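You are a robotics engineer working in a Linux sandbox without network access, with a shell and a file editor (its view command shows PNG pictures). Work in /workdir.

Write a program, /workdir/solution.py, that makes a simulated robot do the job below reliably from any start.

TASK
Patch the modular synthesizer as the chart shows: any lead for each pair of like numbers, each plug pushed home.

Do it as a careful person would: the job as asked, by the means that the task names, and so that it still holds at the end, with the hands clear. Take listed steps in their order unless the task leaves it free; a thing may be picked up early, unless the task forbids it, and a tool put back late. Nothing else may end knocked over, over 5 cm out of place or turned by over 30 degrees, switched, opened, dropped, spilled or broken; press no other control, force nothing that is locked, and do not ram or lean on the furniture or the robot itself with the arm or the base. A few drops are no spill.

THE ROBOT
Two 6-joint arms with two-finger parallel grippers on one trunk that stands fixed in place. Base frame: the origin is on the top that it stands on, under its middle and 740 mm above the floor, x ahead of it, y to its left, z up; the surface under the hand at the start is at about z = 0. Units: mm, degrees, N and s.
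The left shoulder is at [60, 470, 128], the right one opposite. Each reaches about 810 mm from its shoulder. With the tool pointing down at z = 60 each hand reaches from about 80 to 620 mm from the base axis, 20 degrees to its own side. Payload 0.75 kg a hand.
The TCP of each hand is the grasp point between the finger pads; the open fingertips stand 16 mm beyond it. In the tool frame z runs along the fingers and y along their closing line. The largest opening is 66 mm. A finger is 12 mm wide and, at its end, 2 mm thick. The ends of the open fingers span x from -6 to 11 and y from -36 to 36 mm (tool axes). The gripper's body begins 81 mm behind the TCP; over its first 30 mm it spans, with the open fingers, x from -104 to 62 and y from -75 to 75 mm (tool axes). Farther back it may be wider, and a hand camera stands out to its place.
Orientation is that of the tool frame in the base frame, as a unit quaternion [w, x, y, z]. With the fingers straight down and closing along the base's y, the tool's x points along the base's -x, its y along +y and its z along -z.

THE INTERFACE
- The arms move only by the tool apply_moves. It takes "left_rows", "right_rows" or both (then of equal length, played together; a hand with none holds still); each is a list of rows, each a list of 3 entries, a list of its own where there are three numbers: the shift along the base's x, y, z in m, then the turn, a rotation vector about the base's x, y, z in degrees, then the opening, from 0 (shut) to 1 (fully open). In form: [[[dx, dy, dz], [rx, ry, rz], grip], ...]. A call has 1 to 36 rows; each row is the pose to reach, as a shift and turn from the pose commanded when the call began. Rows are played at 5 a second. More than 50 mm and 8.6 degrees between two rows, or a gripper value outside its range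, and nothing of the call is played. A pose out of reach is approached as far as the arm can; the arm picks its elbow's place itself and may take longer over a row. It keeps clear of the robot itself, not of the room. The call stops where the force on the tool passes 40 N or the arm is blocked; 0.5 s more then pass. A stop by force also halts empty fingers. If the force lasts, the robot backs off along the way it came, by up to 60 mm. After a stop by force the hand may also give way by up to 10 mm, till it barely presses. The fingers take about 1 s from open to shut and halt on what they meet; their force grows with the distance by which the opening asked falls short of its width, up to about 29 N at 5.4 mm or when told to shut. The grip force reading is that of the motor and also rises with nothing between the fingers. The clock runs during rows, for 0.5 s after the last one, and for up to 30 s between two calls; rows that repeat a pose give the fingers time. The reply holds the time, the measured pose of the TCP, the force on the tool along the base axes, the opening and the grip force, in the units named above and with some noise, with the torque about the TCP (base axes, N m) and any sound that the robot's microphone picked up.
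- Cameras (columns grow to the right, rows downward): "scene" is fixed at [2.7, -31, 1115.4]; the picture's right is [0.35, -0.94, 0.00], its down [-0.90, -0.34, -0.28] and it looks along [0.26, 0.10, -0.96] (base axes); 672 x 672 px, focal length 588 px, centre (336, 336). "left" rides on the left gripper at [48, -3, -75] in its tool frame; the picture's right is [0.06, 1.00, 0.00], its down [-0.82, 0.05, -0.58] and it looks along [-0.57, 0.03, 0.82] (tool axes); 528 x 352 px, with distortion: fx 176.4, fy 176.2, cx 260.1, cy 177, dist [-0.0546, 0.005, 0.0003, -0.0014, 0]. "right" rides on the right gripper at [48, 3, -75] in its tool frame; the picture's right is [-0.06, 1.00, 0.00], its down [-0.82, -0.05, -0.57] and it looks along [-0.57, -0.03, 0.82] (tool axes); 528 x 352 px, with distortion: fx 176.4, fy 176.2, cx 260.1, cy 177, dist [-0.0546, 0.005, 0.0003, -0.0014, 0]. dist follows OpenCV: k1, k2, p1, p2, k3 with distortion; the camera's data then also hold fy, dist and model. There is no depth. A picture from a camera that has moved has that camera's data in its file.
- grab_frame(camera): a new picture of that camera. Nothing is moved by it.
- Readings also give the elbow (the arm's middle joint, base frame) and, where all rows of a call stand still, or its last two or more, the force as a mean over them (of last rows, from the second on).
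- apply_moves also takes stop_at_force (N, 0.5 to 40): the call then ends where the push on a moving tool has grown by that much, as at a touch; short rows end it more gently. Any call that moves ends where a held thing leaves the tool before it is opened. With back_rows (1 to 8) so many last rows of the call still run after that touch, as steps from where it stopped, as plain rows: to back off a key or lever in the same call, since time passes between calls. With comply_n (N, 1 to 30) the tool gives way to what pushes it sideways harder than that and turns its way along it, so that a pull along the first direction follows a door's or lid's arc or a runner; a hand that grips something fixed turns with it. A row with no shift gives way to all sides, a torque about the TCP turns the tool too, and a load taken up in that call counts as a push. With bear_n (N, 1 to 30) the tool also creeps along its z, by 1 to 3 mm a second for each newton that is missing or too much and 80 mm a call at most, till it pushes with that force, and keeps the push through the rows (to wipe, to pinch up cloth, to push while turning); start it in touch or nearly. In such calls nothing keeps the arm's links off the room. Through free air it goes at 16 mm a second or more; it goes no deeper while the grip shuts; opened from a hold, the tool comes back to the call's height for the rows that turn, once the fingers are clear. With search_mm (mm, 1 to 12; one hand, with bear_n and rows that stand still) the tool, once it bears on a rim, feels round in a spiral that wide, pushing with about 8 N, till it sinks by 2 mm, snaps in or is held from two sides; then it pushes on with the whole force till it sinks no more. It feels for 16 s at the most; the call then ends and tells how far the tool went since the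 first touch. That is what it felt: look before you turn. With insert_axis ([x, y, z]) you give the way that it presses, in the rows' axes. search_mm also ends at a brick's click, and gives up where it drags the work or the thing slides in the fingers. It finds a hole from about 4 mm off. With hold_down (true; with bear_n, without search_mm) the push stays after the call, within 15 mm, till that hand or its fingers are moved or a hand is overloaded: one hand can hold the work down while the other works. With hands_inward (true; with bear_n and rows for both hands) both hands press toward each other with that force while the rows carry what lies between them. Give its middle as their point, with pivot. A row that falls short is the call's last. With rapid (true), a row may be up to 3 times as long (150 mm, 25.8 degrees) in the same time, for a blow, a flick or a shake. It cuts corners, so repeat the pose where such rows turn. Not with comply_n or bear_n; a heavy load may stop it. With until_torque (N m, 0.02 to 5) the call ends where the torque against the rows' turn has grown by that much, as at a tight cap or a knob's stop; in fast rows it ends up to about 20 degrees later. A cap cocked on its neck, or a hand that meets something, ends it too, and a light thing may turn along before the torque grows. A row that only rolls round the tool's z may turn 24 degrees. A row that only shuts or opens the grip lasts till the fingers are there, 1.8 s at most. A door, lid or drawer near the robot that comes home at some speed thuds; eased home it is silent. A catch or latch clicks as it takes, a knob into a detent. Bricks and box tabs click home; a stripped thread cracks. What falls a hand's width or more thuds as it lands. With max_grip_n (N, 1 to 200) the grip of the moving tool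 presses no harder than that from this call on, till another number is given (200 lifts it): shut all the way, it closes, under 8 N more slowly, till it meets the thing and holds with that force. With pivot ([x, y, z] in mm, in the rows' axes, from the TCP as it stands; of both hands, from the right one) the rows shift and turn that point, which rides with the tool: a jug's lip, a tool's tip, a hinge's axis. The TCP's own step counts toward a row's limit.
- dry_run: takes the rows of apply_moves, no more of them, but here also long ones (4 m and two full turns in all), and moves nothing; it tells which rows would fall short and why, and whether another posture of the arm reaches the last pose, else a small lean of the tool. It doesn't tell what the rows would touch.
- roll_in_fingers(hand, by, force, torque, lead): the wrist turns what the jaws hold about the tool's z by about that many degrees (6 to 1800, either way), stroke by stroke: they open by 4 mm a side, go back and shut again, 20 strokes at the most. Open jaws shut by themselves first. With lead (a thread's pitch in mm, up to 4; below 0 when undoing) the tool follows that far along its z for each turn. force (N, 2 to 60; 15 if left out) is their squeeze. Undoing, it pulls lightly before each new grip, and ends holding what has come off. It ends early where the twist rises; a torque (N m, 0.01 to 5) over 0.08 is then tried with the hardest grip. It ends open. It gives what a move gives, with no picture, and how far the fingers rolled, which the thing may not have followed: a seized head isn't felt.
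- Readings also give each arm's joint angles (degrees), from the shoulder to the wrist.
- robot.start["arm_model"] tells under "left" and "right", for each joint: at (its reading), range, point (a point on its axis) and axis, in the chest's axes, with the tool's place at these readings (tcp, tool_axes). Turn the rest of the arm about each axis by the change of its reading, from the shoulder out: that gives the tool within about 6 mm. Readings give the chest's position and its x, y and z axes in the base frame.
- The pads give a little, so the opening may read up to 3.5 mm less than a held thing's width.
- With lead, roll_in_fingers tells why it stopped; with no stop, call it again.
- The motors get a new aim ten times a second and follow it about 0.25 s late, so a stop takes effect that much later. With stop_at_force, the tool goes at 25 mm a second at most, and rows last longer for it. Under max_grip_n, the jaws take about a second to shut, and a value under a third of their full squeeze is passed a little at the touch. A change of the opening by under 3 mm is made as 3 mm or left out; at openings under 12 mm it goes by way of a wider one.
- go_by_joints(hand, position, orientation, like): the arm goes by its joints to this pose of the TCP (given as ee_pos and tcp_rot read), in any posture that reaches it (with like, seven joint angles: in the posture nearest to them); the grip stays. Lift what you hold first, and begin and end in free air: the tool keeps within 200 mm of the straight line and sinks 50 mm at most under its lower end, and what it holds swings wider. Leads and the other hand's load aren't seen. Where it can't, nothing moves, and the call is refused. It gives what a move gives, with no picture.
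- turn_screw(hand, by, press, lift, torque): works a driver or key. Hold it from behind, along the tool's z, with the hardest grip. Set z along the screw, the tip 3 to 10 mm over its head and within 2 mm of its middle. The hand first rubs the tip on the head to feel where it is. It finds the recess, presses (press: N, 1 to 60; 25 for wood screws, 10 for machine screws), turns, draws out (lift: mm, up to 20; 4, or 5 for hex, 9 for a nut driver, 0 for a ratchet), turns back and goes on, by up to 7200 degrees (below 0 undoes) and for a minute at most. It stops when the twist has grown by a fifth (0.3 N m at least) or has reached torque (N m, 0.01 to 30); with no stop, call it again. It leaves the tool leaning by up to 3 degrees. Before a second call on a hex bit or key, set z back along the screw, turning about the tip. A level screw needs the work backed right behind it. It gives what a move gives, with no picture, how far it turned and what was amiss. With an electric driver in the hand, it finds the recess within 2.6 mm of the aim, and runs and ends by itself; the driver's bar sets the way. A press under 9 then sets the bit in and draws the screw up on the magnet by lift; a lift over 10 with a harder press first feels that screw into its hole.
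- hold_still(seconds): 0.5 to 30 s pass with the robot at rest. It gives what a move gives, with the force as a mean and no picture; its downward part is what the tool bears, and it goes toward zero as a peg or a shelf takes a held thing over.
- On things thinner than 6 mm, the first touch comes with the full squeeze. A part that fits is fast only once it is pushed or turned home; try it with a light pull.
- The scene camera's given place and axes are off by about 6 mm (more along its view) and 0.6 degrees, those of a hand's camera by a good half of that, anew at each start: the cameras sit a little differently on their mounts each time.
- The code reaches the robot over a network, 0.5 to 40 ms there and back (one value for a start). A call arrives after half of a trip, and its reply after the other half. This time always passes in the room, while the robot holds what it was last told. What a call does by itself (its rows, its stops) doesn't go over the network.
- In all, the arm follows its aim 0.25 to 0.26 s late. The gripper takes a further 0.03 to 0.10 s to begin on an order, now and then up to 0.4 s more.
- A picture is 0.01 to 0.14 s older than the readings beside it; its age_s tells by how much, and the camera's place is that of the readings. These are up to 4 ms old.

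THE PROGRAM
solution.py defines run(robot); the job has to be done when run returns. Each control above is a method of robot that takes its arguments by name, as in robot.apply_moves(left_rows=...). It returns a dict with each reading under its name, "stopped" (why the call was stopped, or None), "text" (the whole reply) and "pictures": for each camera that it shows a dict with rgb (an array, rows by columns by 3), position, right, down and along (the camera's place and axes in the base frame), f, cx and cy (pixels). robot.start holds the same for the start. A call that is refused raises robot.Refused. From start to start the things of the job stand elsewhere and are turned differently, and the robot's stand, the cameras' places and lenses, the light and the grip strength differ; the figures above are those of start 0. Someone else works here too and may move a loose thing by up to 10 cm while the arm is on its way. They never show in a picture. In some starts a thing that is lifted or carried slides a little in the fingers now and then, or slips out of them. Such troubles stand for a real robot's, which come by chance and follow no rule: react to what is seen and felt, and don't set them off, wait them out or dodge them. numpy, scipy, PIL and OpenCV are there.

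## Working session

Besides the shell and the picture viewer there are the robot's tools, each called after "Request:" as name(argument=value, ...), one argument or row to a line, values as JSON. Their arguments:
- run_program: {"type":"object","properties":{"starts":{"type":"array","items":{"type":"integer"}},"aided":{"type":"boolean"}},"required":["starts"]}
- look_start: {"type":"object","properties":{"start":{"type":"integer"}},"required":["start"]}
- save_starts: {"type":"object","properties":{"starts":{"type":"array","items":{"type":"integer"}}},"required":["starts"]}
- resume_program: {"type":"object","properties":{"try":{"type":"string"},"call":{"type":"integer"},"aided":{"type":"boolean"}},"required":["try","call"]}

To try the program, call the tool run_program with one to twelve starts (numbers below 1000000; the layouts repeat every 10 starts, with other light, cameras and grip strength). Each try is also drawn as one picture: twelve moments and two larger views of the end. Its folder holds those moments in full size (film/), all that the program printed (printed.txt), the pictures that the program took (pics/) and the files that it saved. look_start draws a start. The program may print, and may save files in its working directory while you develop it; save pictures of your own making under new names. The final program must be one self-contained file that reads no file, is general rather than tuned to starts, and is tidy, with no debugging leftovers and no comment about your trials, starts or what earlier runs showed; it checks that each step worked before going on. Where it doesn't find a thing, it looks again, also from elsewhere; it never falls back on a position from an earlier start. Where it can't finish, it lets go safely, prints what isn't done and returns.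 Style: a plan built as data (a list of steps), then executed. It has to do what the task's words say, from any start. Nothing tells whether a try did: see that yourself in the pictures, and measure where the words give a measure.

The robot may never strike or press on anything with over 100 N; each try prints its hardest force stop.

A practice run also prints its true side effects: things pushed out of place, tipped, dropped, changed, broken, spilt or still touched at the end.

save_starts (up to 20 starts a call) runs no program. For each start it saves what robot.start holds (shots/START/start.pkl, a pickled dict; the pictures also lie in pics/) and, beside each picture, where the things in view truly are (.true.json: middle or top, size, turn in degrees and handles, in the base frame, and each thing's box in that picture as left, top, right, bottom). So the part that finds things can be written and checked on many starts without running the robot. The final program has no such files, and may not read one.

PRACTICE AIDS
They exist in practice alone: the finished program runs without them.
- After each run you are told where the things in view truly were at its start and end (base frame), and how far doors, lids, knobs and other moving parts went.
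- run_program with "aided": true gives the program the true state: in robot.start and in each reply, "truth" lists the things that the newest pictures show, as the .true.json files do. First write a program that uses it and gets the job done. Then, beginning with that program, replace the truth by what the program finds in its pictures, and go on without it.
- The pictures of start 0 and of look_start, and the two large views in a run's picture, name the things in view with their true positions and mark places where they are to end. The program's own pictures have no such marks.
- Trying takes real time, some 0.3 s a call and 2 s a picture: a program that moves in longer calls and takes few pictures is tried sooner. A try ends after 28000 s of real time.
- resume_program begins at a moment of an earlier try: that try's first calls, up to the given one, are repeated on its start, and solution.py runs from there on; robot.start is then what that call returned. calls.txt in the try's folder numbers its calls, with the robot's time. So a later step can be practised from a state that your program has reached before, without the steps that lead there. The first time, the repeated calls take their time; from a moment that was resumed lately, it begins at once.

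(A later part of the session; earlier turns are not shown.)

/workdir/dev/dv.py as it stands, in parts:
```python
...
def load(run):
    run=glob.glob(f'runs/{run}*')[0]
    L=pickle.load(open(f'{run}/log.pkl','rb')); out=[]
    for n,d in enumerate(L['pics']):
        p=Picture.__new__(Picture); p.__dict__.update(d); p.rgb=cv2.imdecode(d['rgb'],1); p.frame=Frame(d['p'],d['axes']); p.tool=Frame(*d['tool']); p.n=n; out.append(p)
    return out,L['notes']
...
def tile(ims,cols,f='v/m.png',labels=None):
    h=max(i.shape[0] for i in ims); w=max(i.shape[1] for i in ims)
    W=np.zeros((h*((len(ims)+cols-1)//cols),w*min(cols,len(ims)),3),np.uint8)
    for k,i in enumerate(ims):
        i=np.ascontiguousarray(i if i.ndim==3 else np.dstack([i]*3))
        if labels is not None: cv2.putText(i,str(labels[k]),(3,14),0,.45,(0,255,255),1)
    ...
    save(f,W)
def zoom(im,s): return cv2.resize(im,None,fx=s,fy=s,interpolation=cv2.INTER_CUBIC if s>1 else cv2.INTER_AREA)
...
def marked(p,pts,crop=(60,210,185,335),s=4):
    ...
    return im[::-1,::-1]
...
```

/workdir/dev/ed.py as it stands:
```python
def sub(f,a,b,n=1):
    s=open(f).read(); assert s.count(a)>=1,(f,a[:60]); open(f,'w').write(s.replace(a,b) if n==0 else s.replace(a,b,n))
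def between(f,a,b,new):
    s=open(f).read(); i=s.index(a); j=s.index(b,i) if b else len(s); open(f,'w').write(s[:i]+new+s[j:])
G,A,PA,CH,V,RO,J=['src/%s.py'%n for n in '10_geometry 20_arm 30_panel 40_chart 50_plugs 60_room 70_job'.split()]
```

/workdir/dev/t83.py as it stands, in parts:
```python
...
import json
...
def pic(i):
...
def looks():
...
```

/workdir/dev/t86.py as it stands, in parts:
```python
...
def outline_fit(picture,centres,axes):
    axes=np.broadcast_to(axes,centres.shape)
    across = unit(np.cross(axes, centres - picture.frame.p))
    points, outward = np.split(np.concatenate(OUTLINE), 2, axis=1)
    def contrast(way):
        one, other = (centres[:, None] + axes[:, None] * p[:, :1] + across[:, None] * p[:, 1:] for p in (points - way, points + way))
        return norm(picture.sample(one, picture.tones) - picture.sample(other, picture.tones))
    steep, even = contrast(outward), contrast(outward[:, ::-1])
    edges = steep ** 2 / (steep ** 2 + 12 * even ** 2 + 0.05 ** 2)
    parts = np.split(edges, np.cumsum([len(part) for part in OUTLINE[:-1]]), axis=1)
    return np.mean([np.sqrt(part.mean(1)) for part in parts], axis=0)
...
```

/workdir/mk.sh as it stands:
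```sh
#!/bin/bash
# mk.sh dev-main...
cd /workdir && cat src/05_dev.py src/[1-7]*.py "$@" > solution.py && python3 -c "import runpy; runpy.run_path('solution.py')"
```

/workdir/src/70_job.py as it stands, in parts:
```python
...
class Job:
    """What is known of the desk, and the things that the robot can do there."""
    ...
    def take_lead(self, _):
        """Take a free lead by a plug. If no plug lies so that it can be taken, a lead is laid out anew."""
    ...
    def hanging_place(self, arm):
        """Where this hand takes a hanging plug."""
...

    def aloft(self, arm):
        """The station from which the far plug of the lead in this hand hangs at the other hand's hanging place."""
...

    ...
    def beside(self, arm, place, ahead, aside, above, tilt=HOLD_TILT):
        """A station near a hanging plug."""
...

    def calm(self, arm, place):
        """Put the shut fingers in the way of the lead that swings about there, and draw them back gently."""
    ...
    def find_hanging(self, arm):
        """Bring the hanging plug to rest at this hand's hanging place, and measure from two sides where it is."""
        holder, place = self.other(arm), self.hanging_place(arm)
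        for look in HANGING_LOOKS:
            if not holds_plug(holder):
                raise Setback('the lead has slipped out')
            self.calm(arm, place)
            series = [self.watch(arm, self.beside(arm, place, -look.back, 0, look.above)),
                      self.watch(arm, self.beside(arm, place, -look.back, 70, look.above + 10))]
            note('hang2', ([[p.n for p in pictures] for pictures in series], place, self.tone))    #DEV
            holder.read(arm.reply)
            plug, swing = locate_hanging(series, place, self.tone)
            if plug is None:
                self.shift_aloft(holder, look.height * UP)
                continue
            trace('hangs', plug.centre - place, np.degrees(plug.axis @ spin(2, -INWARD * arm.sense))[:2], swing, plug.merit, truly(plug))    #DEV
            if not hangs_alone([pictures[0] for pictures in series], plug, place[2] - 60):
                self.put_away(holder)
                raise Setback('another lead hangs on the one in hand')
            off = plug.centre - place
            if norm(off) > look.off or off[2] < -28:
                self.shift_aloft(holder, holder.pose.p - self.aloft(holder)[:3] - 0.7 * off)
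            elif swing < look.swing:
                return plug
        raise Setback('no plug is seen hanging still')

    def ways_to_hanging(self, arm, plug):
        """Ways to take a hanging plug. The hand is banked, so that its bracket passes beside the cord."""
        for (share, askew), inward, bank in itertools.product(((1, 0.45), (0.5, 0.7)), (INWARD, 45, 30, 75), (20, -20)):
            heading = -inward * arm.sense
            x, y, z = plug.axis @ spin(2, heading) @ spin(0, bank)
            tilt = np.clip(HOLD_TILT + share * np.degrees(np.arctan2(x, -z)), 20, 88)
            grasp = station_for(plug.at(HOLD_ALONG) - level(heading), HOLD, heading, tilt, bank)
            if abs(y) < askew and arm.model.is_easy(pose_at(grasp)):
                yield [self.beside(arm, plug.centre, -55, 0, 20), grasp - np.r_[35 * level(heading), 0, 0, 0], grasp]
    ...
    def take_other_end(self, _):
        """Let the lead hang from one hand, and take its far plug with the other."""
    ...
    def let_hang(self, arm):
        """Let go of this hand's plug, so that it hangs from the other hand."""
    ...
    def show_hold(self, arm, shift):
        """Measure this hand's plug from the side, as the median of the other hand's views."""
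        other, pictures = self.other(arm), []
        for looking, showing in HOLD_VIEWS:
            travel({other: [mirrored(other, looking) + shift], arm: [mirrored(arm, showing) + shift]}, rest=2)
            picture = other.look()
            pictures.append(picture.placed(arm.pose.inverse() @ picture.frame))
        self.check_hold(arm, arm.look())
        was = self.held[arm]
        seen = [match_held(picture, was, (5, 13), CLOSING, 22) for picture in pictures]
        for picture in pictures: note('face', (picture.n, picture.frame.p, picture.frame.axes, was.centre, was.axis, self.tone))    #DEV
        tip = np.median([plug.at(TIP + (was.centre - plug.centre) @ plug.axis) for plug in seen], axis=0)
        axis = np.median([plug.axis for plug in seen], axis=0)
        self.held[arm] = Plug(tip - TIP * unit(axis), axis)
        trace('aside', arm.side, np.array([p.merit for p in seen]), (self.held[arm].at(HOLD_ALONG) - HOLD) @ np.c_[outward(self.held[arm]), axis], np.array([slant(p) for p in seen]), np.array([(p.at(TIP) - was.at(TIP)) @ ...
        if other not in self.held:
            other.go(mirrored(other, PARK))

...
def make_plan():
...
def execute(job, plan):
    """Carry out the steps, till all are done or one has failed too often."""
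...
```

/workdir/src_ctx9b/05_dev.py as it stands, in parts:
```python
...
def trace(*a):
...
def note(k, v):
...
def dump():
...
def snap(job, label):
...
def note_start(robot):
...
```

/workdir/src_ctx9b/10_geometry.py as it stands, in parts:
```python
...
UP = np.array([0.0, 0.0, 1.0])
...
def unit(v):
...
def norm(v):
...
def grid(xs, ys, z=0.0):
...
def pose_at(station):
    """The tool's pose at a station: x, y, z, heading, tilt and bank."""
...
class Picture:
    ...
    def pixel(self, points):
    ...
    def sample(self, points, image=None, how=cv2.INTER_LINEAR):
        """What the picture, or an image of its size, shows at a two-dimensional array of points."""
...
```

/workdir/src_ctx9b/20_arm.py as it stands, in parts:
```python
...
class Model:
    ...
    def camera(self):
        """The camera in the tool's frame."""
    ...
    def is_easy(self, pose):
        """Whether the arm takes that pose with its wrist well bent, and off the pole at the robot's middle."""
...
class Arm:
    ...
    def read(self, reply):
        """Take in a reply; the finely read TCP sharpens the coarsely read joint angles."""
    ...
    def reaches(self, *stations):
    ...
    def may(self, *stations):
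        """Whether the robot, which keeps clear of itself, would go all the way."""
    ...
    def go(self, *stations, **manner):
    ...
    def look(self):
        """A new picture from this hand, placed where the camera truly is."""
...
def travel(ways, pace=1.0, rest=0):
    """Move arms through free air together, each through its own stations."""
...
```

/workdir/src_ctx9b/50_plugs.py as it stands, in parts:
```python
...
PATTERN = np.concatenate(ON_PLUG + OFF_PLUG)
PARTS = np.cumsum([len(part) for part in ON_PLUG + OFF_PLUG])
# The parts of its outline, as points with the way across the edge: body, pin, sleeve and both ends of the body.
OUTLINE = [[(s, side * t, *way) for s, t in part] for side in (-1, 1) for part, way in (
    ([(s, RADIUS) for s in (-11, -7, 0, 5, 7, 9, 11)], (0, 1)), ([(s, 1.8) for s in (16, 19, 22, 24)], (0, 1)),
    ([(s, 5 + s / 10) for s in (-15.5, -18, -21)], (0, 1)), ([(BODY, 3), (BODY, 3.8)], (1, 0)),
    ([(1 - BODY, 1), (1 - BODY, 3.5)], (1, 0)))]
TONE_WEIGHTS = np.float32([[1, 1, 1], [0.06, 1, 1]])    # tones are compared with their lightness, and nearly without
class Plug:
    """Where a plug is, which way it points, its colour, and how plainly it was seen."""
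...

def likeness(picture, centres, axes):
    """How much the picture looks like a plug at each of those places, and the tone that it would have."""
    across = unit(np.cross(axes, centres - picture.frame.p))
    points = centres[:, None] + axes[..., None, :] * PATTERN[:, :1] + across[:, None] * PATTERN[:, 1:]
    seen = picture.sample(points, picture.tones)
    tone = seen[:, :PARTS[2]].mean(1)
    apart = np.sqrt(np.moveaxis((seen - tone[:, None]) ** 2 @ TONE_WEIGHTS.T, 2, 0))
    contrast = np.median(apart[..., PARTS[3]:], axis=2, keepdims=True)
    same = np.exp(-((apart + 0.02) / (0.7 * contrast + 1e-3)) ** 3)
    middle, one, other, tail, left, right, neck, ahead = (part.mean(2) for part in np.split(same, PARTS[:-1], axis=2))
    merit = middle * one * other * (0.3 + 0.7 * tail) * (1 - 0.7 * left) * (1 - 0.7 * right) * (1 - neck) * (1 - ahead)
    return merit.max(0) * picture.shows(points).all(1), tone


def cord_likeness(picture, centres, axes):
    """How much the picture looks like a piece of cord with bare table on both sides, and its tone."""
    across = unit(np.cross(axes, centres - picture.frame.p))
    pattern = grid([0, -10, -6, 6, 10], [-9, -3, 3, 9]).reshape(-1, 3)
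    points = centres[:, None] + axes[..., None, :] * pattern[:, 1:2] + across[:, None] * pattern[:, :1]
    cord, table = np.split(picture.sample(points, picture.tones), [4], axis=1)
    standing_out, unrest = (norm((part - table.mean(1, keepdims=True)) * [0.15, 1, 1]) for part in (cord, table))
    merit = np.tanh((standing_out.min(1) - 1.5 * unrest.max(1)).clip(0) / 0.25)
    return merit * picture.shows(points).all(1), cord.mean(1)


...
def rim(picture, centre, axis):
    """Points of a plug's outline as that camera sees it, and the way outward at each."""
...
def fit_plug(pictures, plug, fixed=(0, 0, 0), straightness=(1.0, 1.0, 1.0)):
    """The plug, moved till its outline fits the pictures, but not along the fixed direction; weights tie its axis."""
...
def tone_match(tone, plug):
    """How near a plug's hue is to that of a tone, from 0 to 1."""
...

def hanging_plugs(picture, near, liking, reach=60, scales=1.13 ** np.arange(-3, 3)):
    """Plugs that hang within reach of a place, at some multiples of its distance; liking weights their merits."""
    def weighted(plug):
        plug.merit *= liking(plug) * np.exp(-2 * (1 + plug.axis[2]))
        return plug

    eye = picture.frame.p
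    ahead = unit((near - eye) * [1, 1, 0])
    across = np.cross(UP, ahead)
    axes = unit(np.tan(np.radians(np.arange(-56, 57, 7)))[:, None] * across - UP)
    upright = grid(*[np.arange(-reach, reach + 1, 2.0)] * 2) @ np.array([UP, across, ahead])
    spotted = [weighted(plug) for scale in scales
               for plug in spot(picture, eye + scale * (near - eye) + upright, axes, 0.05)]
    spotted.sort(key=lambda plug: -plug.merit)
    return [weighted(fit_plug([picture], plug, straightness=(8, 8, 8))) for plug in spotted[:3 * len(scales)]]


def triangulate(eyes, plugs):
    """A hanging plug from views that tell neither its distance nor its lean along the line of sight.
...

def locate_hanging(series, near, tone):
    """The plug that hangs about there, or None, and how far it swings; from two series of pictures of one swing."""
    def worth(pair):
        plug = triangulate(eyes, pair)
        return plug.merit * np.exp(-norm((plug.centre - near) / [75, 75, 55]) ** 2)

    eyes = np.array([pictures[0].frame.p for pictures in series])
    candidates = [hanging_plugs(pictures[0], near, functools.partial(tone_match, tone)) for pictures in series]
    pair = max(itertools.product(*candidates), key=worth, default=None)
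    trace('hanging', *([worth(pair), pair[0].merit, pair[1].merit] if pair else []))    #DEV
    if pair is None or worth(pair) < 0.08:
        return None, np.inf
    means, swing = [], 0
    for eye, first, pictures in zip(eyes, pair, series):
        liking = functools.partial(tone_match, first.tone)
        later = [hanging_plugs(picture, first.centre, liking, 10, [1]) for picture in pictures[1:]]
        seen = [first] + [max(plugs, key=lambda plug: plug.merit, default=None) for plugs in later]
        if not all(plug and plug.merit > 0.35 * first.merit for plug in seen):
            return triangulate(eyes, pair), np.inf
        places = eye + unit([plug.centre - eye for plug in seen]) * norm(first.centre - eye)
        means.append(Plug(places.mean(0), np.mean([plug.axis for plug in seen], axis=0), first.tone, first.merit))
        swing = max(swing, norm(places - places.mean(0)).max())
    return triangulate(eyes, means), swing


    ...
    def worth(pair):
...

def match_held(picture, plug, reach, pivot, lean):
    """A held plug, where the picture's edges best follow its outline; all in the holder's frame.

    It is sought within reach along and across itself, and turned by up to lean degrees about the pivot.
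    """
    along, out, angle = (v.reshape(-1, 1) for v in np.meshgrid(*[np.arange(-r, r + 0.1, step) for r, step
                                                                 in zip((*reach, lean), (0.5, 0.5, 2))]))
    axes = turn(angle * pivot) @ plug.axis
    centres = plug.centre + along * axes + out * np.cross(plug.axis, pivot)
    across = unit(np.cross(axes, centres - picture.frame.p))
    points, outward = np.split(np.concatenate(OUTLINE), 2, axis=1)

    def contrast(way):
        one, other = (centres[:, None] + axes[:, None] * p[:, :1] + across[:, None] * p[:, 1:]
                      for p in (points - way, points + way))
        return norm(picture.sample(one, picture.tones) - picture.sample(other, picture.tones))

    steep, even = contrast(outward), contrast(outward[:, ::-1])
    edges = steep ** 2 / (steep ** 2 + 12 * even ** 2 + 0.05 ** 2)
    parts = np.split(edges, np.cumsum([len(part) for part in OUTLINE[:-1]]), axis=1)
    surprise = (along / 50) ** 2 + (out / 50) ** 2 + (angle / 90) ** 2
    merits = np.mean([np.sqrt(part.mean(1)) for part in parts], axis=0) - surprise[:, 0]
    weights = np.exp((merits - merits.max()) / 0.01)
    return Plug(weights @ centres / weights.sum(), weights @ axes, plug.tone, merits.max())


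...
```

```bash
cd /workdir && cp -r src src_ctx10a && python3 - <<'E'
exec(open('dev/ed.py').read())
sub(V,'''def cord_likeness(picture, centres, axes):''','''def outline_fit(picture, centres, axes):
    """How well the picture's edges follow the outline of a plug at each of those places."""
    def contrast(way):
        one, other = (centres[:, None] + axes[..., None, :] * p[:, :1] + across[:, None] * p[:, 1:]
                      for p in (points - way, points + way))
        return norm(picture.sample(one, picture.tones) - picture.sample(other, picture.tones))

    across = unit(np.cross(axes, centres - picture.frame.p))
    points, outward = np.split(np.concatenate(OUTLINE), 2, axis=1)
    steep, even = contrast(outward), contrast(outward[:, ::-1])
    edges = steep ** 2 / (steep ** 2 + 12 * even ** 2 + 0.05 ** 2)
    parts = np.split(edges, np.cumsum([len(part) for part in OUTLINE[:-1]]), axis=1)
    return np.mean([np.sqrt(part.mean(1)) for part in parts], axis=0)


def outline_likeness(picture, centres, axes):
    """Likeness and tone for a plug that has nearly the colour of what is behind it."""
    return (2.5 * (outline_fit(picture, centres, axes) - 0.25)).clip(0, 1), likeness(picture, centres, axes)[1]


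def cord_likeness(picture, centres, axes):''')
between(V,'''    across = unit(np.cross(axes, centres - picture.frame.p))
    points, outward = np.split(np.concatenate(OUTLINE), 2, axis=1)

    def contrast''','''    weights = np.exp((merits''','''    surprise = (along / 50) ** 2 + (out / 50) ** 2 + (angle / 90) ** 2
    merits = outline_fit(picture, centres, axes) - surprise[:, 0]
''')
sub(V,'''def match_held(picture, plug, reach, pivot, lean):
    """A held plug, where the picture's edges best follow its outline; all in the holder's frame.
''','''def match_outline(picture, plug, reach, pivot, lean):
    """The plug, moved to where the picture's edges best follow its outline.
''')
sub(J,'match_held','match_outline',0)
sub(V,'''def hanging_plugs(picture, near, liking, reach=60, scales''','''def hanging_plugs(picture, near, liking, judge=likeness, reach=60, scales''')
sub(V,'''        return plug

    eye = picture.frame.p
''','''        return plug

    def refined(plug):
        if judge is likeness:
            return fit_plug([picture], plug, straightness=(8, 8, 8))
        plug = match_outline(picture, plug, (3, 2), ahead, 6)
        merit, tone = judge(picture, plug.centre[None], plug.axis)
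        return Plug(plug.centre, plug.axis, tone[0], merit[0])

    eye = picture.frame.p
''')
sub(V,'upright, axes, 0.05)]','upright, axes, 0.05, judge)]')
sub(V,'weighted(fit_plug([picture], plug, straightness=(8, 8, 8))) for','weighted(refined(plug)) for')
between(V,'''    candidates = [hanging_plugs(pictures[0], near, functools''','''    means, swing = [], 0''','''    for judge in JUDGES:
        liking = functools.partial(tone_match, tone)
        candidates = [hanging_plugs(pictures[0], near, liking, judge) for pictures in series]
        pair = max(itertools.product(*candidates), key=worth, default=None)
        trace('hanging', *([worth(pair), pair[0].merit, pair[1].merit] if pair else []), judge.__name__)    #DEV
        if pair and worth(pair) > 0.08:
            break
    else:
        return None, np.inf
''')
sub(V,'first.centre, liking, 10, [1])','first.centre, liking, judge, 10, [1])')
sub(V,'def locate_hanging','JUDGES = (likeness, outline_likeness)\n\n\ndef locate_hanging')
E
cat > dev/t87.py <<'E'
exec(open('dev/t83.py').read().rsplit("if __name__",1)[0])
L,near=looks(); tone=np.array([3.13,.04,.07]); JUDGES=(outline_likeness,)
for s in L[:24]:
    _T['log'].clear(); t=time.process_time()
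    plug,sw=locate_hanging(s,near,tone)
    print(s[0][0].n,_T['log'][-1][:24],*([plug.centre-near,plug.axis,round(plug.merit,2)] if plug else []),round(sw,1),'cpu',round(time.process_time()-t,1))
E
python3 dev/t87.py; nproc
```

```text
1079 hanging 0.08 0.76 0.61 o inf cpu 4.1
1089 hanging 0.15 0.83 0.63 o [ 42.49 -62.13  -7.69] [ 0.47  0.32 -0.83] 0.21 7.3 cpu 3.7
1100 hanging 0.01 0.86 0.70 o inf cpu 3.4
1111 hanging 0.04 0.58 0.62 o inf cpu 3.6
1122 hanging 0.11 0.48 0.59 o [ 42.74 -63.68 -18.32] [ 0.51  0.36 -0.78] 0.18 8.3 cpu 3.1
1134 hanging 0.22 0.70 0.65 o [ 47.6  -43.15  -7.86] [ 0.4   0.31 -0.86] 0.46 1.3 cpu 3.5
1148 hanging 0.07 0.90 0.65 o inf cpu 3.1
1158 hanging 0.08 0.65 0.55 o [-66.92   2.26  37.  ] [-0.04 -0.8  -0.59] 0.03 6.2 cpu 3.1
1169 hanging 0.12 0.68 0.59 o [ 43.04 -47.22  -5.23] [ 0.43  0.32 -0.84] 0.45 5.4 cpu 3.5
1180 hanging 0.02 0.59 0.66 o inf cpu 3.4
1192 hanging 0.02 0.80 0.60 o inf cpu 2.8
1203 hanging 0.14 0.54 0.67 o [ 38.3  -55.22   8.58] [ 0.39  0.3  -0.87] 0.16 5.6 cpu 3.4
1217 hanging 0.15 0.88 0.64 o [ 38.21 -58.44   1.53] [ 0.44  0.28 -0.85] 0.21 2.4 cpu 3.3
1227 hanging 0.14 0.64 0.62 o [ 42.1  -50.49  -5.79] [ 0.42  0.33 -0.84] 0.49 9.3 cpu 3.2
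1238 hanging 0.21 0.73 0.64 o [ 40.96 -48.4   -2.87] [ 0.43  0.32 -0.84] 0.67 3.0 cpu 3.3
1250 hanging 0.04 0.51 0.60 o inf cpu 3.1
1261 hanging 0.08 0.69 0.47 o inf cpu 2.6
1272 hanging 0.07 0.77 0.67 o inf cpu 2.8
1286 hanging 0.01 0.53 0.69 o inf cpu 3.0
1296 hanging 0.03 0.80 0.64 o inf cpu 3.0
1308 hanging 0.26 0.73 0.67 o [ 47.25 -44.89  -9.59] [ 0.39  0.3  -0.87] 0.55 1.5 cpu 3.4
1319 hanging 0.02 0.49 0.60 o inf cpu 3.2
1330 hanging 0.28 0.52 0.59 o [-11.92  13.58  36.92] [ 0.01  0.72 -0.7 ] 0.48 0.3 cpu 3.0
1341 hanging 0.19 0.69 0.68 o [ 48.15 -43.06  -7.28] [ 0.39  0.31 -0.87] 0.37 2.5 cpu 3.5
2
```

```bash
cd /workdir && python3 - <<'E'
exec(open('dev/ed.py').read())
between(V,'def outline_likeness','def cord_likeness','''def outline_likeness(picture, centres, axes):
    """Likeness and tone for a plug in front of something plain that has nearly its colour."""
    seen = picture.sample(laid_on(picture, centres, axes, PATTERN), picture.tones)
    behind = seen[:, PARTS[3]:PARTS[6]]
    unrest = norm(behind - behind.mean(1, keepdims=True)).mean(1)
    merit = (3 * (outline_fit(picture, centres, axes) - 0.25)).clip(0, 1) * np.exp(-(unrest / 0.08) ** 2)
    return merit, seen[:, :PARTS[2]].mean(1)


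''')
sub(V,'''def likeness(picture, centres, axes):
    """How much the picture looks like a plug at each of those places, and the tone that it would have."""
    across = unit(np.cross(axes, centres - picture.frame.p))
    points = centres[:, None] + axes[..., None, :] * PATTERN[:, :1] + across[:, None] * PATTERN[:, 1:]
''','''def laid_on(picture, centres, axes, pattern):
    """The points of a pattern (along, across) for each of those places, turned to face the camera."""
    across = unit(np.cross(axes, centres - picture.frame.p))
    return centres[:, None] + axes[..., None, :] * pattern[:, :1] + across[:, None] * pattern[:, 1:]


def likeness(picture, centres, axes):
    """How much the picture looks like a plug at each of those places, and the tone that it would have."""
    points = laid_on(picture, centres, axes, PATTERN)
''')
sub(V,'''        one, other = (centres[:, None] + axes[..., None, :] * p[:, :1] + across[:, None] * p[:, 1:]
                      for p in (points - way, points + way))
        return norm(picture.sample(one, picture.tones) - picture.sample(other, picture.tones))

    across = unit(np.cross(axes, centres - picture.frame.p))
''','''        one, other = (laid_on(picture, centres, axes, side) for side in (points - way, points + way))
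        return norm(picture.sample(one, picture.tones) - picture.sample(other, picture.tones))

''')
sub(V,'''    across = unit(np.cross(axes, centres - picture.frame.p))
    pattern = grid([0, -10, -6, 6, 10], [-9, -3, 3, 9]).reshape(-1, 3)
    points = centres[:, None] + axes[..., None, :] * pattern[:, 1:2] + across[:, None] * pattern[:, :1]
''','''    points = laid_on(picture, centres, axes, CORD_PATTERN)
''')
sub(V,'''# The parts of its outline''','''CORD_PATTERN = np.array([(s, t) for t in (0, -10, -6, 6, 10) for s in (-9, -3, 3, 9)])
# The parts of its outline''')
E
python3 dev/t87.py; sed -n '/^def grid/,/^$/p' src/10_geometry.py
```

```text
1079 hanging 0.00 0.24 0.00 o inf cpu 3.4
1089 hanging 0.03 0.17 0.06 o inf cpu 3.1
1100 hanging 0.06 0.46 0.04 o inf cpu 3.2
1111 hanging 0.14 0.26 0.39 o [-17.18  -4.61 -21.55] [-0.55 -0.1  -0.83] 0.17 0.1 cpu 3.4
1122 hanging 0.02 0.38 0.03 o inf cpu 2.6
1134 hanging 0.01 0.33 0.03 o inf cpu 3.1
1148 hanging 0.05 0.17 0.41 o inf cpu 2.9
1158 hanging 0.01 0.12 0.06 o inf cpu 2.8
1169 hanging 0.28 0.50 0.28 o [-18.49  14.36 -15.11] [-0.3   0.43 -0.85] 0.03 6.1 cpu 3.2
1180 hanging 0.13 0.29 0.36 o [-15.58  -1.14 -23.05] [-0.48  0.02 -0.88] 0.27 7.6 cpu 3.3
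1192 hanging 0.02 0.51 0.01 o inf cpu 2.5
1203 hanging 0.05 0.39 0.02 o inf cpu 3.1
1217 hanging 0.01 0.21 0.34 o inf cpu 3.2
1227 hanging 0.04 0.19 0.09 o inf cpu 3.0
1238 hanging 0.24 0.22 0.36 o [-17.12  11.74  -7.99] [-0.35  0.39 -0.85] 0.05 5.9 cpu 3.1
1250 hanging 0.05 0.36 0.18 o inf cpu 2.9
1261 hanging 0.02 0.42 0.04 o inf cpu 2.3
1272 hanging 0.01 0.10 0.03 o inf cpu 2.8
1286 hanging 0.01 0.27 0.08 o inf cpu 2.9
1296 hanging 0.01 0.23 0.27 o inf cpu 2.9
1308 hanging 0.29 0.50 0.29 o [-17.36  16.47 -14.62] [-0.29  0.44 -0.85] 0.03 6.0 cpu 3.1
1319 hanging 0.08 0.39 0.26 o inf cpu 3.1
1330 hanging 0.02 0.48 0.01 o inf cpu 2.5
1341 hanging 0.03 0.34 0.02 o inf cpu 2.9
def grid(xs, ys, z=0.0):
    x, y = np.meshgrid(xs, ys, indexing='ij')
    return np.dstack([x, y, np.full(x.shape, z)])
```

```bash
cd /workdir && cat > dev/p21.py <<'E'

_on=Job.on_table
Job.on_table=lambda self,p,t:[q for q in _on(self,p,t) if norm(q.tone[1:])<.3 and q.tone[0]>np.median(p.sample(q.centre+grid(np.arange(-40,41,8.),np.arange(-40,41,8.)),p.tones)[...,0])+.08]
def run(robot):
    try:
        note_start(robot); job=Job(robot)
        execute(job,make_plan()[:4])
        job.views=[v for v in job.views if v[0].side=='right']; job.views=job.views[1:]+job.views[:1]
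        job.take_lead(0); first,=job.held
        job.take_other_end(0); job.let_hang(first); snap(job,'white')
        holder=job.other(first); place=job.hanging_place(first)
        travel({holder:[job.aloft(holder)],first:[job.beside(first,place,-110,0,60)]})
        job.calm(first,place); job.calm(first,place)
        for back,above,asides in ((50,70,(0,35,70,-35,-60)),(60,40,(-60,-35,0,35,70))):
            for aside in asides:
                st=job.beside(first,place,-back,aside,above)
                ok=first.reaches(st) and first.model.is_easy(pose_at(st)) and first.may(st)
                if ok:
                    first.go(st,rest=3); note('many',(first.look().n,back,above,aside,place,job.tone))
                else: print('no',back,above,aside)
    except Setback as e: print(e)
    finally: dump()
E
./mk.sh dev/p21.py
```

```text
(no output)
```

Request:
run_program(
  starts=[122,123,126],
)

```text
start 122: the program ran to its end; ended at 178 s after 129 calls; force stops 0; side effects: wj pink lead is still touched; picture: runs/053_start122/film.png
truly, at the start (base frame, mm): red patch lead middle [214.0, 218.0, 2.0]; red plug middle [186.0, 123.0, 5.0], turned 67.0 degrees; red plug middle [215.0, 107.0, 5.0], turned 116.0 degrees; orange patch lead middle [249.0, 351.0, 2.0]; orange plug middle [233.0, 242.0, 5.0], turned 6.0 degrees; orange plug middle [266.0, 242.0, 5.0], turned 38.0 degrees; yellow patch lead middle [328.0, 351.0, 2.0]; yellow plug middle [324.0, 241.0, 5.0], turned 21.0 degrees; yellow plug middle [357.0, 245.0, 5.0], turned 36.0 degrees; green patch lead middle [397.0, 396.0, 2.0]; green plug middle [400.0, 286.0, 5.0], turned 169.0 degrees; green plug middle [433.0, 292.0, 5.0], turned 172.0 degrees; blue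 patch lead middle [514.0, 391.0, 2.0]; blue plug middle [518.0, 282.0, 5.0], turned 96.0 degrees; blue plug middle [550.0, 288.0, 5.0], turned 36.0 degrees; purple patch lead middle [266.0, -293.0, 2.0]
truly, at the end (base frame, mm): red patch lead middle [214.0, 219.0, 2.0]; red plug middle [186.0, 123.0, 5.0], turned 97.0 degrees; red plug middle [215.0, 108.0, 5.0], turned -16.0 degrees; orange patch lead middle [249.0, 351.0, 2.0]; orange plug middle [233.0, 242.0, 5.0], turned 5.0 degrees; orange plug middle [266.0, 242.0, 5.0], turned 38.0 degrees; yellow patch lead middle [328.0, 351.0, 2.0]; green patch lead middle [397.0, 396.0, 2.0]; green plug middle [400.0, 286.0, 5.0], turned 169.0 degrees; green plug middle [433.0, 292.0, 5.0], turned 172.0 degrees; blue patch lead middle [514.0, 391.0, 2.0]; purple patch lead middle [266.0, -293.0, 2.0]; purple plug middle [205.0, -201.0, 5.0], turned 37.0 degrees; purple plug middle [236.0, -187.0, 5.0], turned 119.0 degrees; pink patch lead middle [159.0, 61.0, 348.0]; pink plug middle [137.0, 98.0, 450.0], turned 92.0 degrees
no 60 40 70

start 123: the program ran to its end; ended at 158 s after 116 calls; force stops 0; side effects: wj white lead is still touched; picture: runs/053_start123/film.png
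truly, at the start (base frame, mm): red patch lead middle [154.0, 302.0, -6.0]; orange patch lead middle [278.0, 376.0, -6.0]; orange plug middle [273.0, 266.0, -4.0], turned 21.0 degrees; orange plug middle [306.0, 269.0, -4.0], turned 35.0 degrees; yellow patch lead middle [373.0, 409.0, -6.0]; yellow plug middle [348.0, 301.0, -4.0], turned 11.0 degrees; yellow plug middle [381.0, 299.0, -4.0], turned 25.0 degrees; green patch lead middle [435.0, 364.0, -6.0]; green plug middle [422.0, 255.0, -4.0], turned 161.0 degrees; green plug middle [455.0, 256.0, -4.0], turned 163.0 degrees; blue patch lead middle [523.0, 398.0, -6.0]; blue plug middle [489.0, 293.0, -4.0], turned 77.0 degrees; blue plug middle [522.0, 288.0, -4.0], turned 17.0 degrees; purple patch lead middle [104.0, -288.0, -6.0]; purple plug middle [148.0, -187.0, -4.0], turned -23.0 degrees; purple plug middle [176.0, -205.0, -4.0], turned -3.0 degrees
truly, at the end (base frame, mm): red patch lead middle [154.0, 302.0, -6.0]; red plug middle [82.0, 218.0, -4.0], turned 121.0 degrees; red plug middle [110.0, 200.0, -4.0], turned -9.0 degrees; orange patch lead middle [278.0, 376.0, -6.0]; orange plug middle [273.0, 266.0, -4.0], turned 21.0 degrees; yellow patch lead middle [373.0, 409.0, -6.0]; yellow plug middle [348.0, 301.0, -4.0], turned 11.0 degrees; yellow plug middle [381.0, 299.0, -4.0], turned 25.0 degrees; green patch lead middle [435.0, 364.0, -6.0]; blue patch lead middle [523.0, 398.0, -6.0]; blue plug middle [489.0, 293.0, -4.0], turned 77.0 degrees; blue plug middle [522.0, 288.0, -4.0], turned 17.0 degrees; purple patch lead middle [104.0, -288.0, -6.0]; purple plug middle [148.0, -187.0, -4.0], turned -23.0 degrees; purple plug middle [176.0, -205.0, -4.0], turned -3.0 degrees; pink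 patch lead middle [236.0, -338.0, -6.0]
no 50 70 70
no 60 40 70

start 126: the program ran to its end; ended at 159 s after 120 calls; force stops 0; side effects: wj white lead is still touched; picture: runs/053_start126/film.png
truly, at the start (base frame, mm): red patch lead middle [136.0, 235.0, -4.0]; red plug middle [103.0, 130.0, -2.0], turned 144.0 degrees; red plug middle [136.0, 125.0, -2.0], turned 14.0 degrees; orange patch lead middle [284.0, 380.0, -4.0]; orange plug middle [247.0, 276.0, -2.0], turned 4.0 degrees; orange plug middle [279.0, 270.0, -2.0], turned 18.0 degrees; yellow patch lead middle [340.0, 403.0, -4.0]; yellow plug middle [322.0, 294.0, -2.0], turned 14.0 degrees; yellow plug middle [355.0, 294.0, -2.0], turned 29.0 degrees; green patch lead middle [399.0, 391.0, -4.0]; green plug middle [389.0, 281.0, -2.0], turned 161.0 degrees; green plug middle [422.0, 283.0, -2.0], turned 165.0 degrees; blue patch lead middle [466.0, 437.0, -4.0]; blue plug middle [470.0, 327.0, -2.0], turned 97.0 degrees; blue plug middle [503.0, 333.0, -2.0], turned 36.0 degrees; purple patch lead middle [187.0, -247.0, -4.0]
truly, at the end (base frame, mm): red patch lead middle [136.0, 235.0, -4.0]; red plug middle [103.0, 130.0, -2.0], turned 144.0 degrees; red plug middle [136.0, 125.0, -2.0], turned 14.0 degrees; orange patch lead middle [284.0, 380.0, -4.0]; orange plug middle [247.0, 276.0, -2.0], turned 4.0 degrees; yellow patch lead middle [340.0, 403.0, -4.0]; yellow plug middle [322.0, 294.0, -2.0], turned 14.0 degrees; yellow plug middle [355.0, 294.0, -2.0], turned 29.0 degrees; green patch lead middle [399.0, 391.0, -4.0]; blue patch lead middle [466.0, 437.0, -4.0]; blue plug middle [470.0, 327.0, -2.0], turned 97.0 degrees; blue plug middle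 [503.0, 333.0, -2.0], turned 36.0 degrees; purple patch lead middle [187.0, -247.0, -4.0]; purple plug middle [155.0, -142.0, -2.0], turned 18.0 degrees; purple plug middle [188.0, -137.0, -2.0], turned 37.0 degrees; pink patch lead middle [414.0, -295.0, -1.0]
no 60 40 70
```

```bash
cd /workdir && cat > dev/t88.py <<'E'
exec(open('dev/dv.py').read().split("if __name__")[0])
ims=[];lab=[]
for run in sys.argv[1:]:
    P,N=load(run); M=N['many']; place,tone=M[0][4:]
    R={}
    for judge in (likeness,outline_likeness):
        C={m[0]:hanging_plugs(P[m[0]],place,functools.partial(tone_match,tone),judge) for m in M}
        for m in M:
            a=[x for x in M if x[1:4]==(m[1],m[2],0)][0]
            if a is m: continue
            eyes=np.array([P[a[0]].frame.p,P[m[0]].frame.p])
            ts=[triangulate(eyes,pr) for pr in itertools.product(C[a[0]],C[m[0]])]
            w=lambda t:t.merit*np.exp(-norm((t.centre-place)/[75,75,55])**2)
            t=max(ts,key=w,default=None); R.setdefault(m[1:4],[]).append(t and f'{w(t):.2f} {np.round(t.centre-place,1)} {t.axis[:2]}')
    print(run,tone)
    for k,v in R.items(): print('  ',k,*v,sep=' | ')
    for m in M:
        p=P[m[0]]; u,v=p.pixel(place).astype(int); im=np.pad(p.rgb,((120,120),(120,120),(0,0)))[v+120-35:v+120+75,u+120-45:u+120+45]
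        ims.append(zoom(im[::-1,::-1],1.9)); lab.append(f'{m[2]} {m[3]}')
    while len(ims)%9: ims.append(ims[0]*0); lab.append('')
tile(ims,9,labels=lab)
E
python3 dev/t88.py 053_start123 053_start126
sed -i 's/norm(q.tone\[1:\])<.3 and/abs(q.tone[1])<.14 and abs(q.tone[2])<.2 and/' dev/p21.py; ./mk.sh dev/p21.py
```

```text
053_start123 [3.24 0.03 0.02]
   | (50, 70, 35) | 0.10 [-7.5  6.2 17.6] [-0.61  0.27] | 0.11 [20.1 -2.  49. ] [ 0.23 -0.17]
   | (50, 70, -35) | 0.28 [-4.7  8.1 17.4] [-0.66  0.2 ] | 0.00 [-15.7  -2.7  20.2] [-0.36  0.46]
   | (50, 70, -60) | 0.31 [-5.4  6.9 18.3] [-0.67  0.2 ] | 0.06 [ 7.6 44.  -5.5] [0.62 0.75]
   | (60, 40, -60) | 0.03 [-5.6  8.6 17.1] [-0.71  0.08] | 0.02 [ 4.  -0.  31.6] [-0.72  0.06]
   | (60, 40, -35) | 0.18 [-7.5  5.2 18.1] [-0.62  0.25] | 0.31 [-6.3  4.8 18.3] [-0.63  0.18]
   | (60, 40, 35) | 0.07 [-2.4 14.2 17.6] [-0.65  0.21] | 0.30 [-5.2  6.9 17.2] [-0.69  0.09]
053_start126 [3.26 0.01 0.04]
   | (50, 70, 35) | 0.06 [-2.2 13.7 15.6] [-0.62  0.25] | 0.07 [28.6 15.4 46. ] [0.45 0.78]
   | (50, 70, 70) | 0.01 [  6.3 -49.7  72.3] [0.26 0.43] | 0.01 [-43.1  37.1 -62.3] [-0.23 -0.42]
   | (50, 70, -35) | 0.08 [-9.7  0.1 20.9] [-0.6   0.26] | 0.03 [-64.4  17.8 -27.6] [0.15 0.77]
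   | (50, 70, -60) | 0.08 [-8.4  2.6 19.6] [-0.66  0.18] | 0.00 [-24.7 -50.   57.4] [-0.68 -0.11]
   | (60, 40, -60) | 0.02 [-4.6 10.4 14. ] [-0.75 -0.61] | 0.07 [31.6 11.6 43.5] [-0.71 -0.1 ]
   | (60, 40, -35) | 0.04 [-8.9  1.9 19.2] [-0.64  0.21] | 0.02 [-2.  -4.5 31.8] [-0.75 -0.09]
   | (60, 40, 35) | 0.00 [ 16.  -55.9  39.5] [0.41 0.51] | 0.12 [ 2.6  2.3 27.9] [-0.6   0.26]
```

View /workdir/v/m.png

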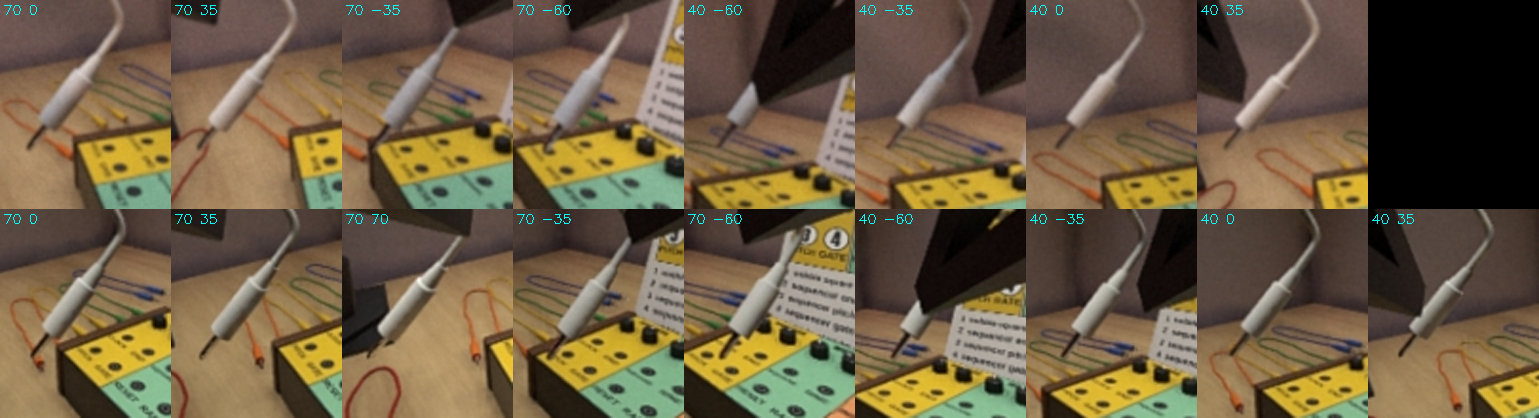

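Request:
run_program(
  starts=[122],
)

```text
start 122: the program ran to its end; ended at 178 s after 129 calls; force stops 0; side effects: wj pink lead is still touched; picture: runs/054_start122/film.png
truly, at the start (base frame, mm): red patch lead middle [214.0, 218.0, 2.0]; red plug middle [186.0, 123.0, 5.0], turned 67.0 degrees; red plug middle [215.0, 107.0, 5.0], turned 116.0 degrees; orange patch lead middle [249.0, 351.0, 2.0]; orange plug middle [233.0, 242.0, 5.0], turned 6.0 degrees; orange plug middle [266.0, 242.0, 5.0], turned 38.0 degrees; yellow patch lead middle [328.0, 351.0, 2.0]; yellow plug middle [324.0, 241.0, 5.0], turned 21.0 degrees; yellow plug middle [357.0, 245.0, 5.0], turned 36.0 degrees; green patch lead middle [397.0, 396.0, 2.0]; green plug middle [400.0, 286.0, 5.0], turned 169.0 degrees; green plug middle [433.0, 292.0, 5.0], turned 172.0 degrees; blue patch lead middle [514.0, 391.0, 2.0]; blue plug middle [518.0, 282.0, 5.0], turned 96.0 degrees; blue plug middle [550.0, 288.0, 5.0], turned 36.0 degrees; purple patch lead middle [266.0, -293.0, 2.0]
truly, at the end (base frame, mm): red patch lead middle [214.0, 218.0, 2.0]; red plug middle [186.0, 123.0, 5.0], turned 67.0 degrees; red plug middle [215.0, 107.0, 5.0], turned 116.0 degrees; orange patch lead middle [249.0, 351.0, 2.0]; orange plug middle [233.0, 242.0, 5.0], turned 6.0 degrees; orange plug middle [266.0, 242.0, 5.0], turned 38.0 degrees; yellow patch lead middle [328.0, 351.0, 2.0]; green patch lead middle [397.0, 396.0, 2.0]; green plug middle [400.0, 286.0, 5.0], turned 169.0 degrees; green plug middle [433.0, 292.0, 5.0], turned 172.0 degrees; blue patch lead middle [514.0, 391.0, 2.0]; purple patch lead middle [266.0, -293.0, 2.0]; purple plug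 middle [205.0, -201.0, 5.0], turned 37.0 degrees; purple plug middle [236.0, -187.0, 5.0], turned 119.0 degrees; pink patch lead middle [160.0, 62.0, 350.0]; pink plug middle [137.0, 100.0, 452.0], turned 93.0 degrees
no 60 40 70
```

```bash
cd /workdir && cat > dev/t89.py <<'E'
exec(open('dev/dv.py').read().split("if __name__")[0])
ims=[]
def parts(p,c,ax):
    seen=p.sample(laid_on(p,c[None],ax,PATTERN),p.tones); tone=seen[:,:PARTS[2]].mean(1)
    apart=np.sqrt(np.moveaxis((seen-tone[:,None])**2@TONE_WEIGHTS.T,2,0)); con=np.median(apart[...,PARTS[3]:],axis=2,keepdims=True)
    same=np.exp(-((apart+.02)/(.7*con+1e-3))**3)
    return np.array([x.mean(2)[:,0] for x in np.split(same,PARTS[:-1],axis=2)]).T,con.ravel()
for run,c0 in (('053_start126',[-8,2,19]),):
    P,N=load(run); M=N['many']; place,tone=M[0][4:]; c=place+c0
    for m in M[:5]:
        p=P[m[0]]; ahead=unit((c-p.frame.p)*[1,1,0]); across=np.cross(UP,ahead)
        pl=(c+grid(*[np.arange(-6,7,1.0)]*2)@np.array([UP,across,ahead])).reshape(-1,3)
        for lean in (0,-.4):
            axes=unit(np.tan(np.radians(np.arange(-56,57,4)))[:,None]*across-UP+lean*ahead)
            Mx=np.array([likeness(p,pl,ax)[0] for ax in axes]); k,i=np.unravel_index(Mx.argmax(),Mx.shape)
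            f=fit_plug([p],Plug(pl[i],axes[k]),straightness=(8,8,8))
            print(m[1:4],lean,'best',Mx.max().round(2),k*4-56,'fitted',round(f.merit,2),'dist ratio',(norm(f.centre-p.frame.p)/norm(c-p.frame.p)).round(2),'match',tone_match(tone,f).round(2),'lean',np.exp(-2*(1+f.axis[2])).round(2))
            if not lean:
                print('    ',parts(p,pl[i],axes[k])[0].tolist().__repr__() if 0 else parts(p,pl[i],axes[k])[0][1])
                u,v=p.pixel(c).astype(int); ims.append(marked(p,[laid_on(p,pl[i][None],axes[k],PATTERN)[0],rim(p,f.centre,f.axis)[0]],(v-35,v+35,u-35,u+35),4))
tile(ims,5)
E
python3 dev/t89.py
```

```text
(50, 70, 0) 0 best 0.68 40 fitted 0.42 dist ratio 1.22 match 1.0 lean 0.62
     [0.94 0.91 0.97 0.98 0.02 0.01 0.12 0.04]
(50, 70, 0) -0.4 best 0.69 44 fitted 0.63 dist ratio 1.2 match 0.99 lean 0.53
(50, 70, 35) 0 best 0.46 44 fitted 0.57 dist ratio 1.29 match 0.99 lean 0.58
     [0.86 0.89 0.9  0.92 0.01 0.03 0.23 0.05]
(50, 70, 35) -0.4 best 0.46 48 fitted 0.52 dist ratio 1.12 match 0.98 lean 0.47
(50, 70, 70) 0 best 0.22 48 fitted 0.08 dist ratio 1.08 match 0.97 lean 0.5
     [0.8  0.72 0.76 0.92 0.15 0.02 0.36 0.05]
(50, 70, 70) -0.4 best 0.2 52 fitted 0.08 dist ratio 1.04 match 0.97 lean 0.42
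(50, 70, -35) 0 best 0.63 36 fitted 0.67 dist ratio 1.17 match 1.0 lean 0.69
     [0.96 0.97 0.98 0.98 0.16 0.26 0.24 0.  ]
(50, 70, -35) -0.4 best 0.62 40 fitted 0.56 dist ratio 1.09 match 1.0 lean 0.59
(50, 70, -60) 0 best 0.36 32 fitted 0.28 dist ratio 1.13 match 1.0 lean 0.75
     [0.99 0.99 0.99 0.99 0.05 0.35 0.49 0.  ]
(50, 70, -60) -0.4 best 0.35 32 fitted 0.3 dist ratio 1.12 match 1.0 lean 0.65
```

View /workdir/v/m.png

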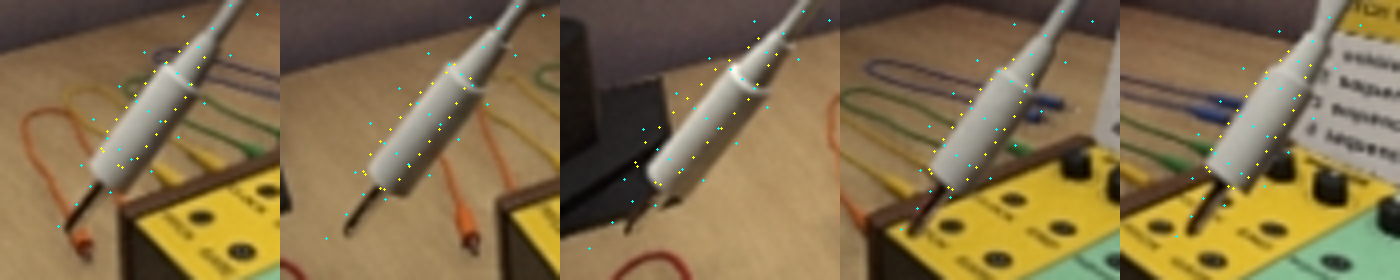

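```bash
cd /workdir && cp -r src src_ctx10b && cp src_ctx10a/*.py src/ && cat > dev/t90.py <<'E'
exec(open('dev/t83.py').read().rsplit("if __name__",1)[0])
def flat(p,w,g=1):
    q=copy.copy(p); q.tones=p.tones*np.float32([w,1,1]); return q
def best(ps,place,tone,w):
    eyes=np.array([p.frame.p for p in ps]); C=[hanging_plugs(flat(p,w),place,functools.partial(tone_match,tone)) for p in ps]
    f=lambda t:t.merit*np.exp(-norm((t.centre-place)/[75,75,55])**2)
    t=max((triangulate(eyes,pr) for pr in itertools.product(*C)),key=f,default=None)
    return t and f'{f(t):.2f} {np.round(t.centre-place).astype(int)}'
if __name__=='__main__':
    L,near=looks(); tone=np.array([3.13,.04,.07])
    for s in L[:12]: print(s[0][0].n,*[best([s[0][0],s[1][0]],near,tone,w) for w in (1,.25,0)],sep=' | ')
    for run in ('053_start123','053_start126'):
        P,N=load(run); M=N['many']; place,tone=M[0][4:]
        for m in M:
            a=[x for x in M if x[1:4]==(m[1],m[2],0)][0]
            if a is not m: print(m[1:4],*[best([P[a[0]],P[m[0]]],place,tone,w) for w in (1,.25,0)],sep=' | ')
E
python3 dev/t90.py
```

```text
1079 | 0.00 [-57  30  25] | 0.01 [ 47 -59  -9] | 0.01 [ 47 -60  -8]
1089 | 0.01 [-60  29  22] | 0.00 [-75 -14  52] | 0.02 [ 52 -44 -26]
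1100 | 0.00 [-59  26  29] | 0.02 [ 45 -62  -6] | 0.01 [ 44 -62  -6]
1111 | 0.01 [-59  35  12] | 0.01 [-53  -9  63] | 0.00 [-76  -4  42]
1122 | 0.04 [-14  14  37] | 0.01 [-17   2  37] | 0.01 [-15   7  38]
1134 | 0.02 [-58  34  28] | 0.00 [-58  30  34] | 0.00 [-19  15  25]
1148 | 0.01 [-49  -8  72] | 0.00 [-48 -10  73] | 0.00 [-57  31  26]
1158 | 0.01 [-54 -13  72] | 0.00 [-18  10  21] | 0.02 [ 41 -65  -6]
1169 | 0.01 [-57  42  19] | 0.01 [ 21 -72  15] | 0.00 [ 65 -15  18]
1180 | 0.01 [-60  28  15] | 0.01 [ 33 -55 -17] | 0.00 [-75   1  40]
1192 | 0.00 [-25 -10  45] | 0.01 [-16  13  33] | 0.01 [-16  13  33]
1203 | 0.00 [-56  45  24] | 0.01 [-73  -7  62] | 0.00 [-74 -13  65]
(50, 70, 35) | 0.10 [-8  6 18] | 0.24 [-6  6 18] | 0.22 [-6 10 15]
(50, 70, -35) | 0.28 [-5  8 17] | 0.32 [-6  5 19] | 0.29 [-6  5 19]
(50, 70, -60) | 0.31 [-5  7 18] | 0.31 [-5  6 19] | 0.29 [-7  7 16]
(60, 40, -60) | 0.03 [-6  9 17] | 0.04 [-8  5 18] | 0.04 [-9  5 18]
(60, 40, -35) | 0.18 [-7  5 18] | 0.08 [-9  3 19] | 0.07 [-10   2  19]
(60, 40, 35) | 0.07 [-2 14 18] | 0.02 [-9  4 18] | 0.02 [-2 17 17]
(50, 70, 35) | 0.06 [-2 14 16] | 0.29 [-5  5 19] | 0.29 [-5  5 19]
(50, 70, 70) | 0.01 [  6 -50  72] | 0.02 [-20 -21  33] | 0.02 [-19 -21  33]
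(50, 70, -35) | 0.08 [-10   0  21] | 0.31 [-5  6 17] | 0.32 [-4  6 17]
(50, 70, -60) | 0.08 [-8  3 20] | 0.27 [-7  3 20] | 0.26 [-6  3 20]
(60, 40, -60) | 0.02 [-5 10 14] | 0.03 [-3 12 14] | 0.03 [-3 12 14]
(60, 40, -35) | 0.04 [-9  2 19] | 0.13 [-8  1 20] | 0.26 [-7  3 20]
(60, 40, 35) | 0.00 [ 16 -56  39] | 0.01 [-69  -1   8] | 0.01 [ 57 -29  -2]
```

```bash
cd /workdir && python3 - <<'E'
import re
s=open('dev/p21.py').read()
s=re.sub(r'Job.on_table=lambda.*','Job.on_table=lambda self,p,t:[q for q in _on(self,p,t) if norm(q.centre[:2]-[368,-210])<38 and q.tone[0]>2.9]',s)
open('dev/p22.py','w').write(s)
E
./mk.sh dev/p22.py
```

```text
(no output)
```

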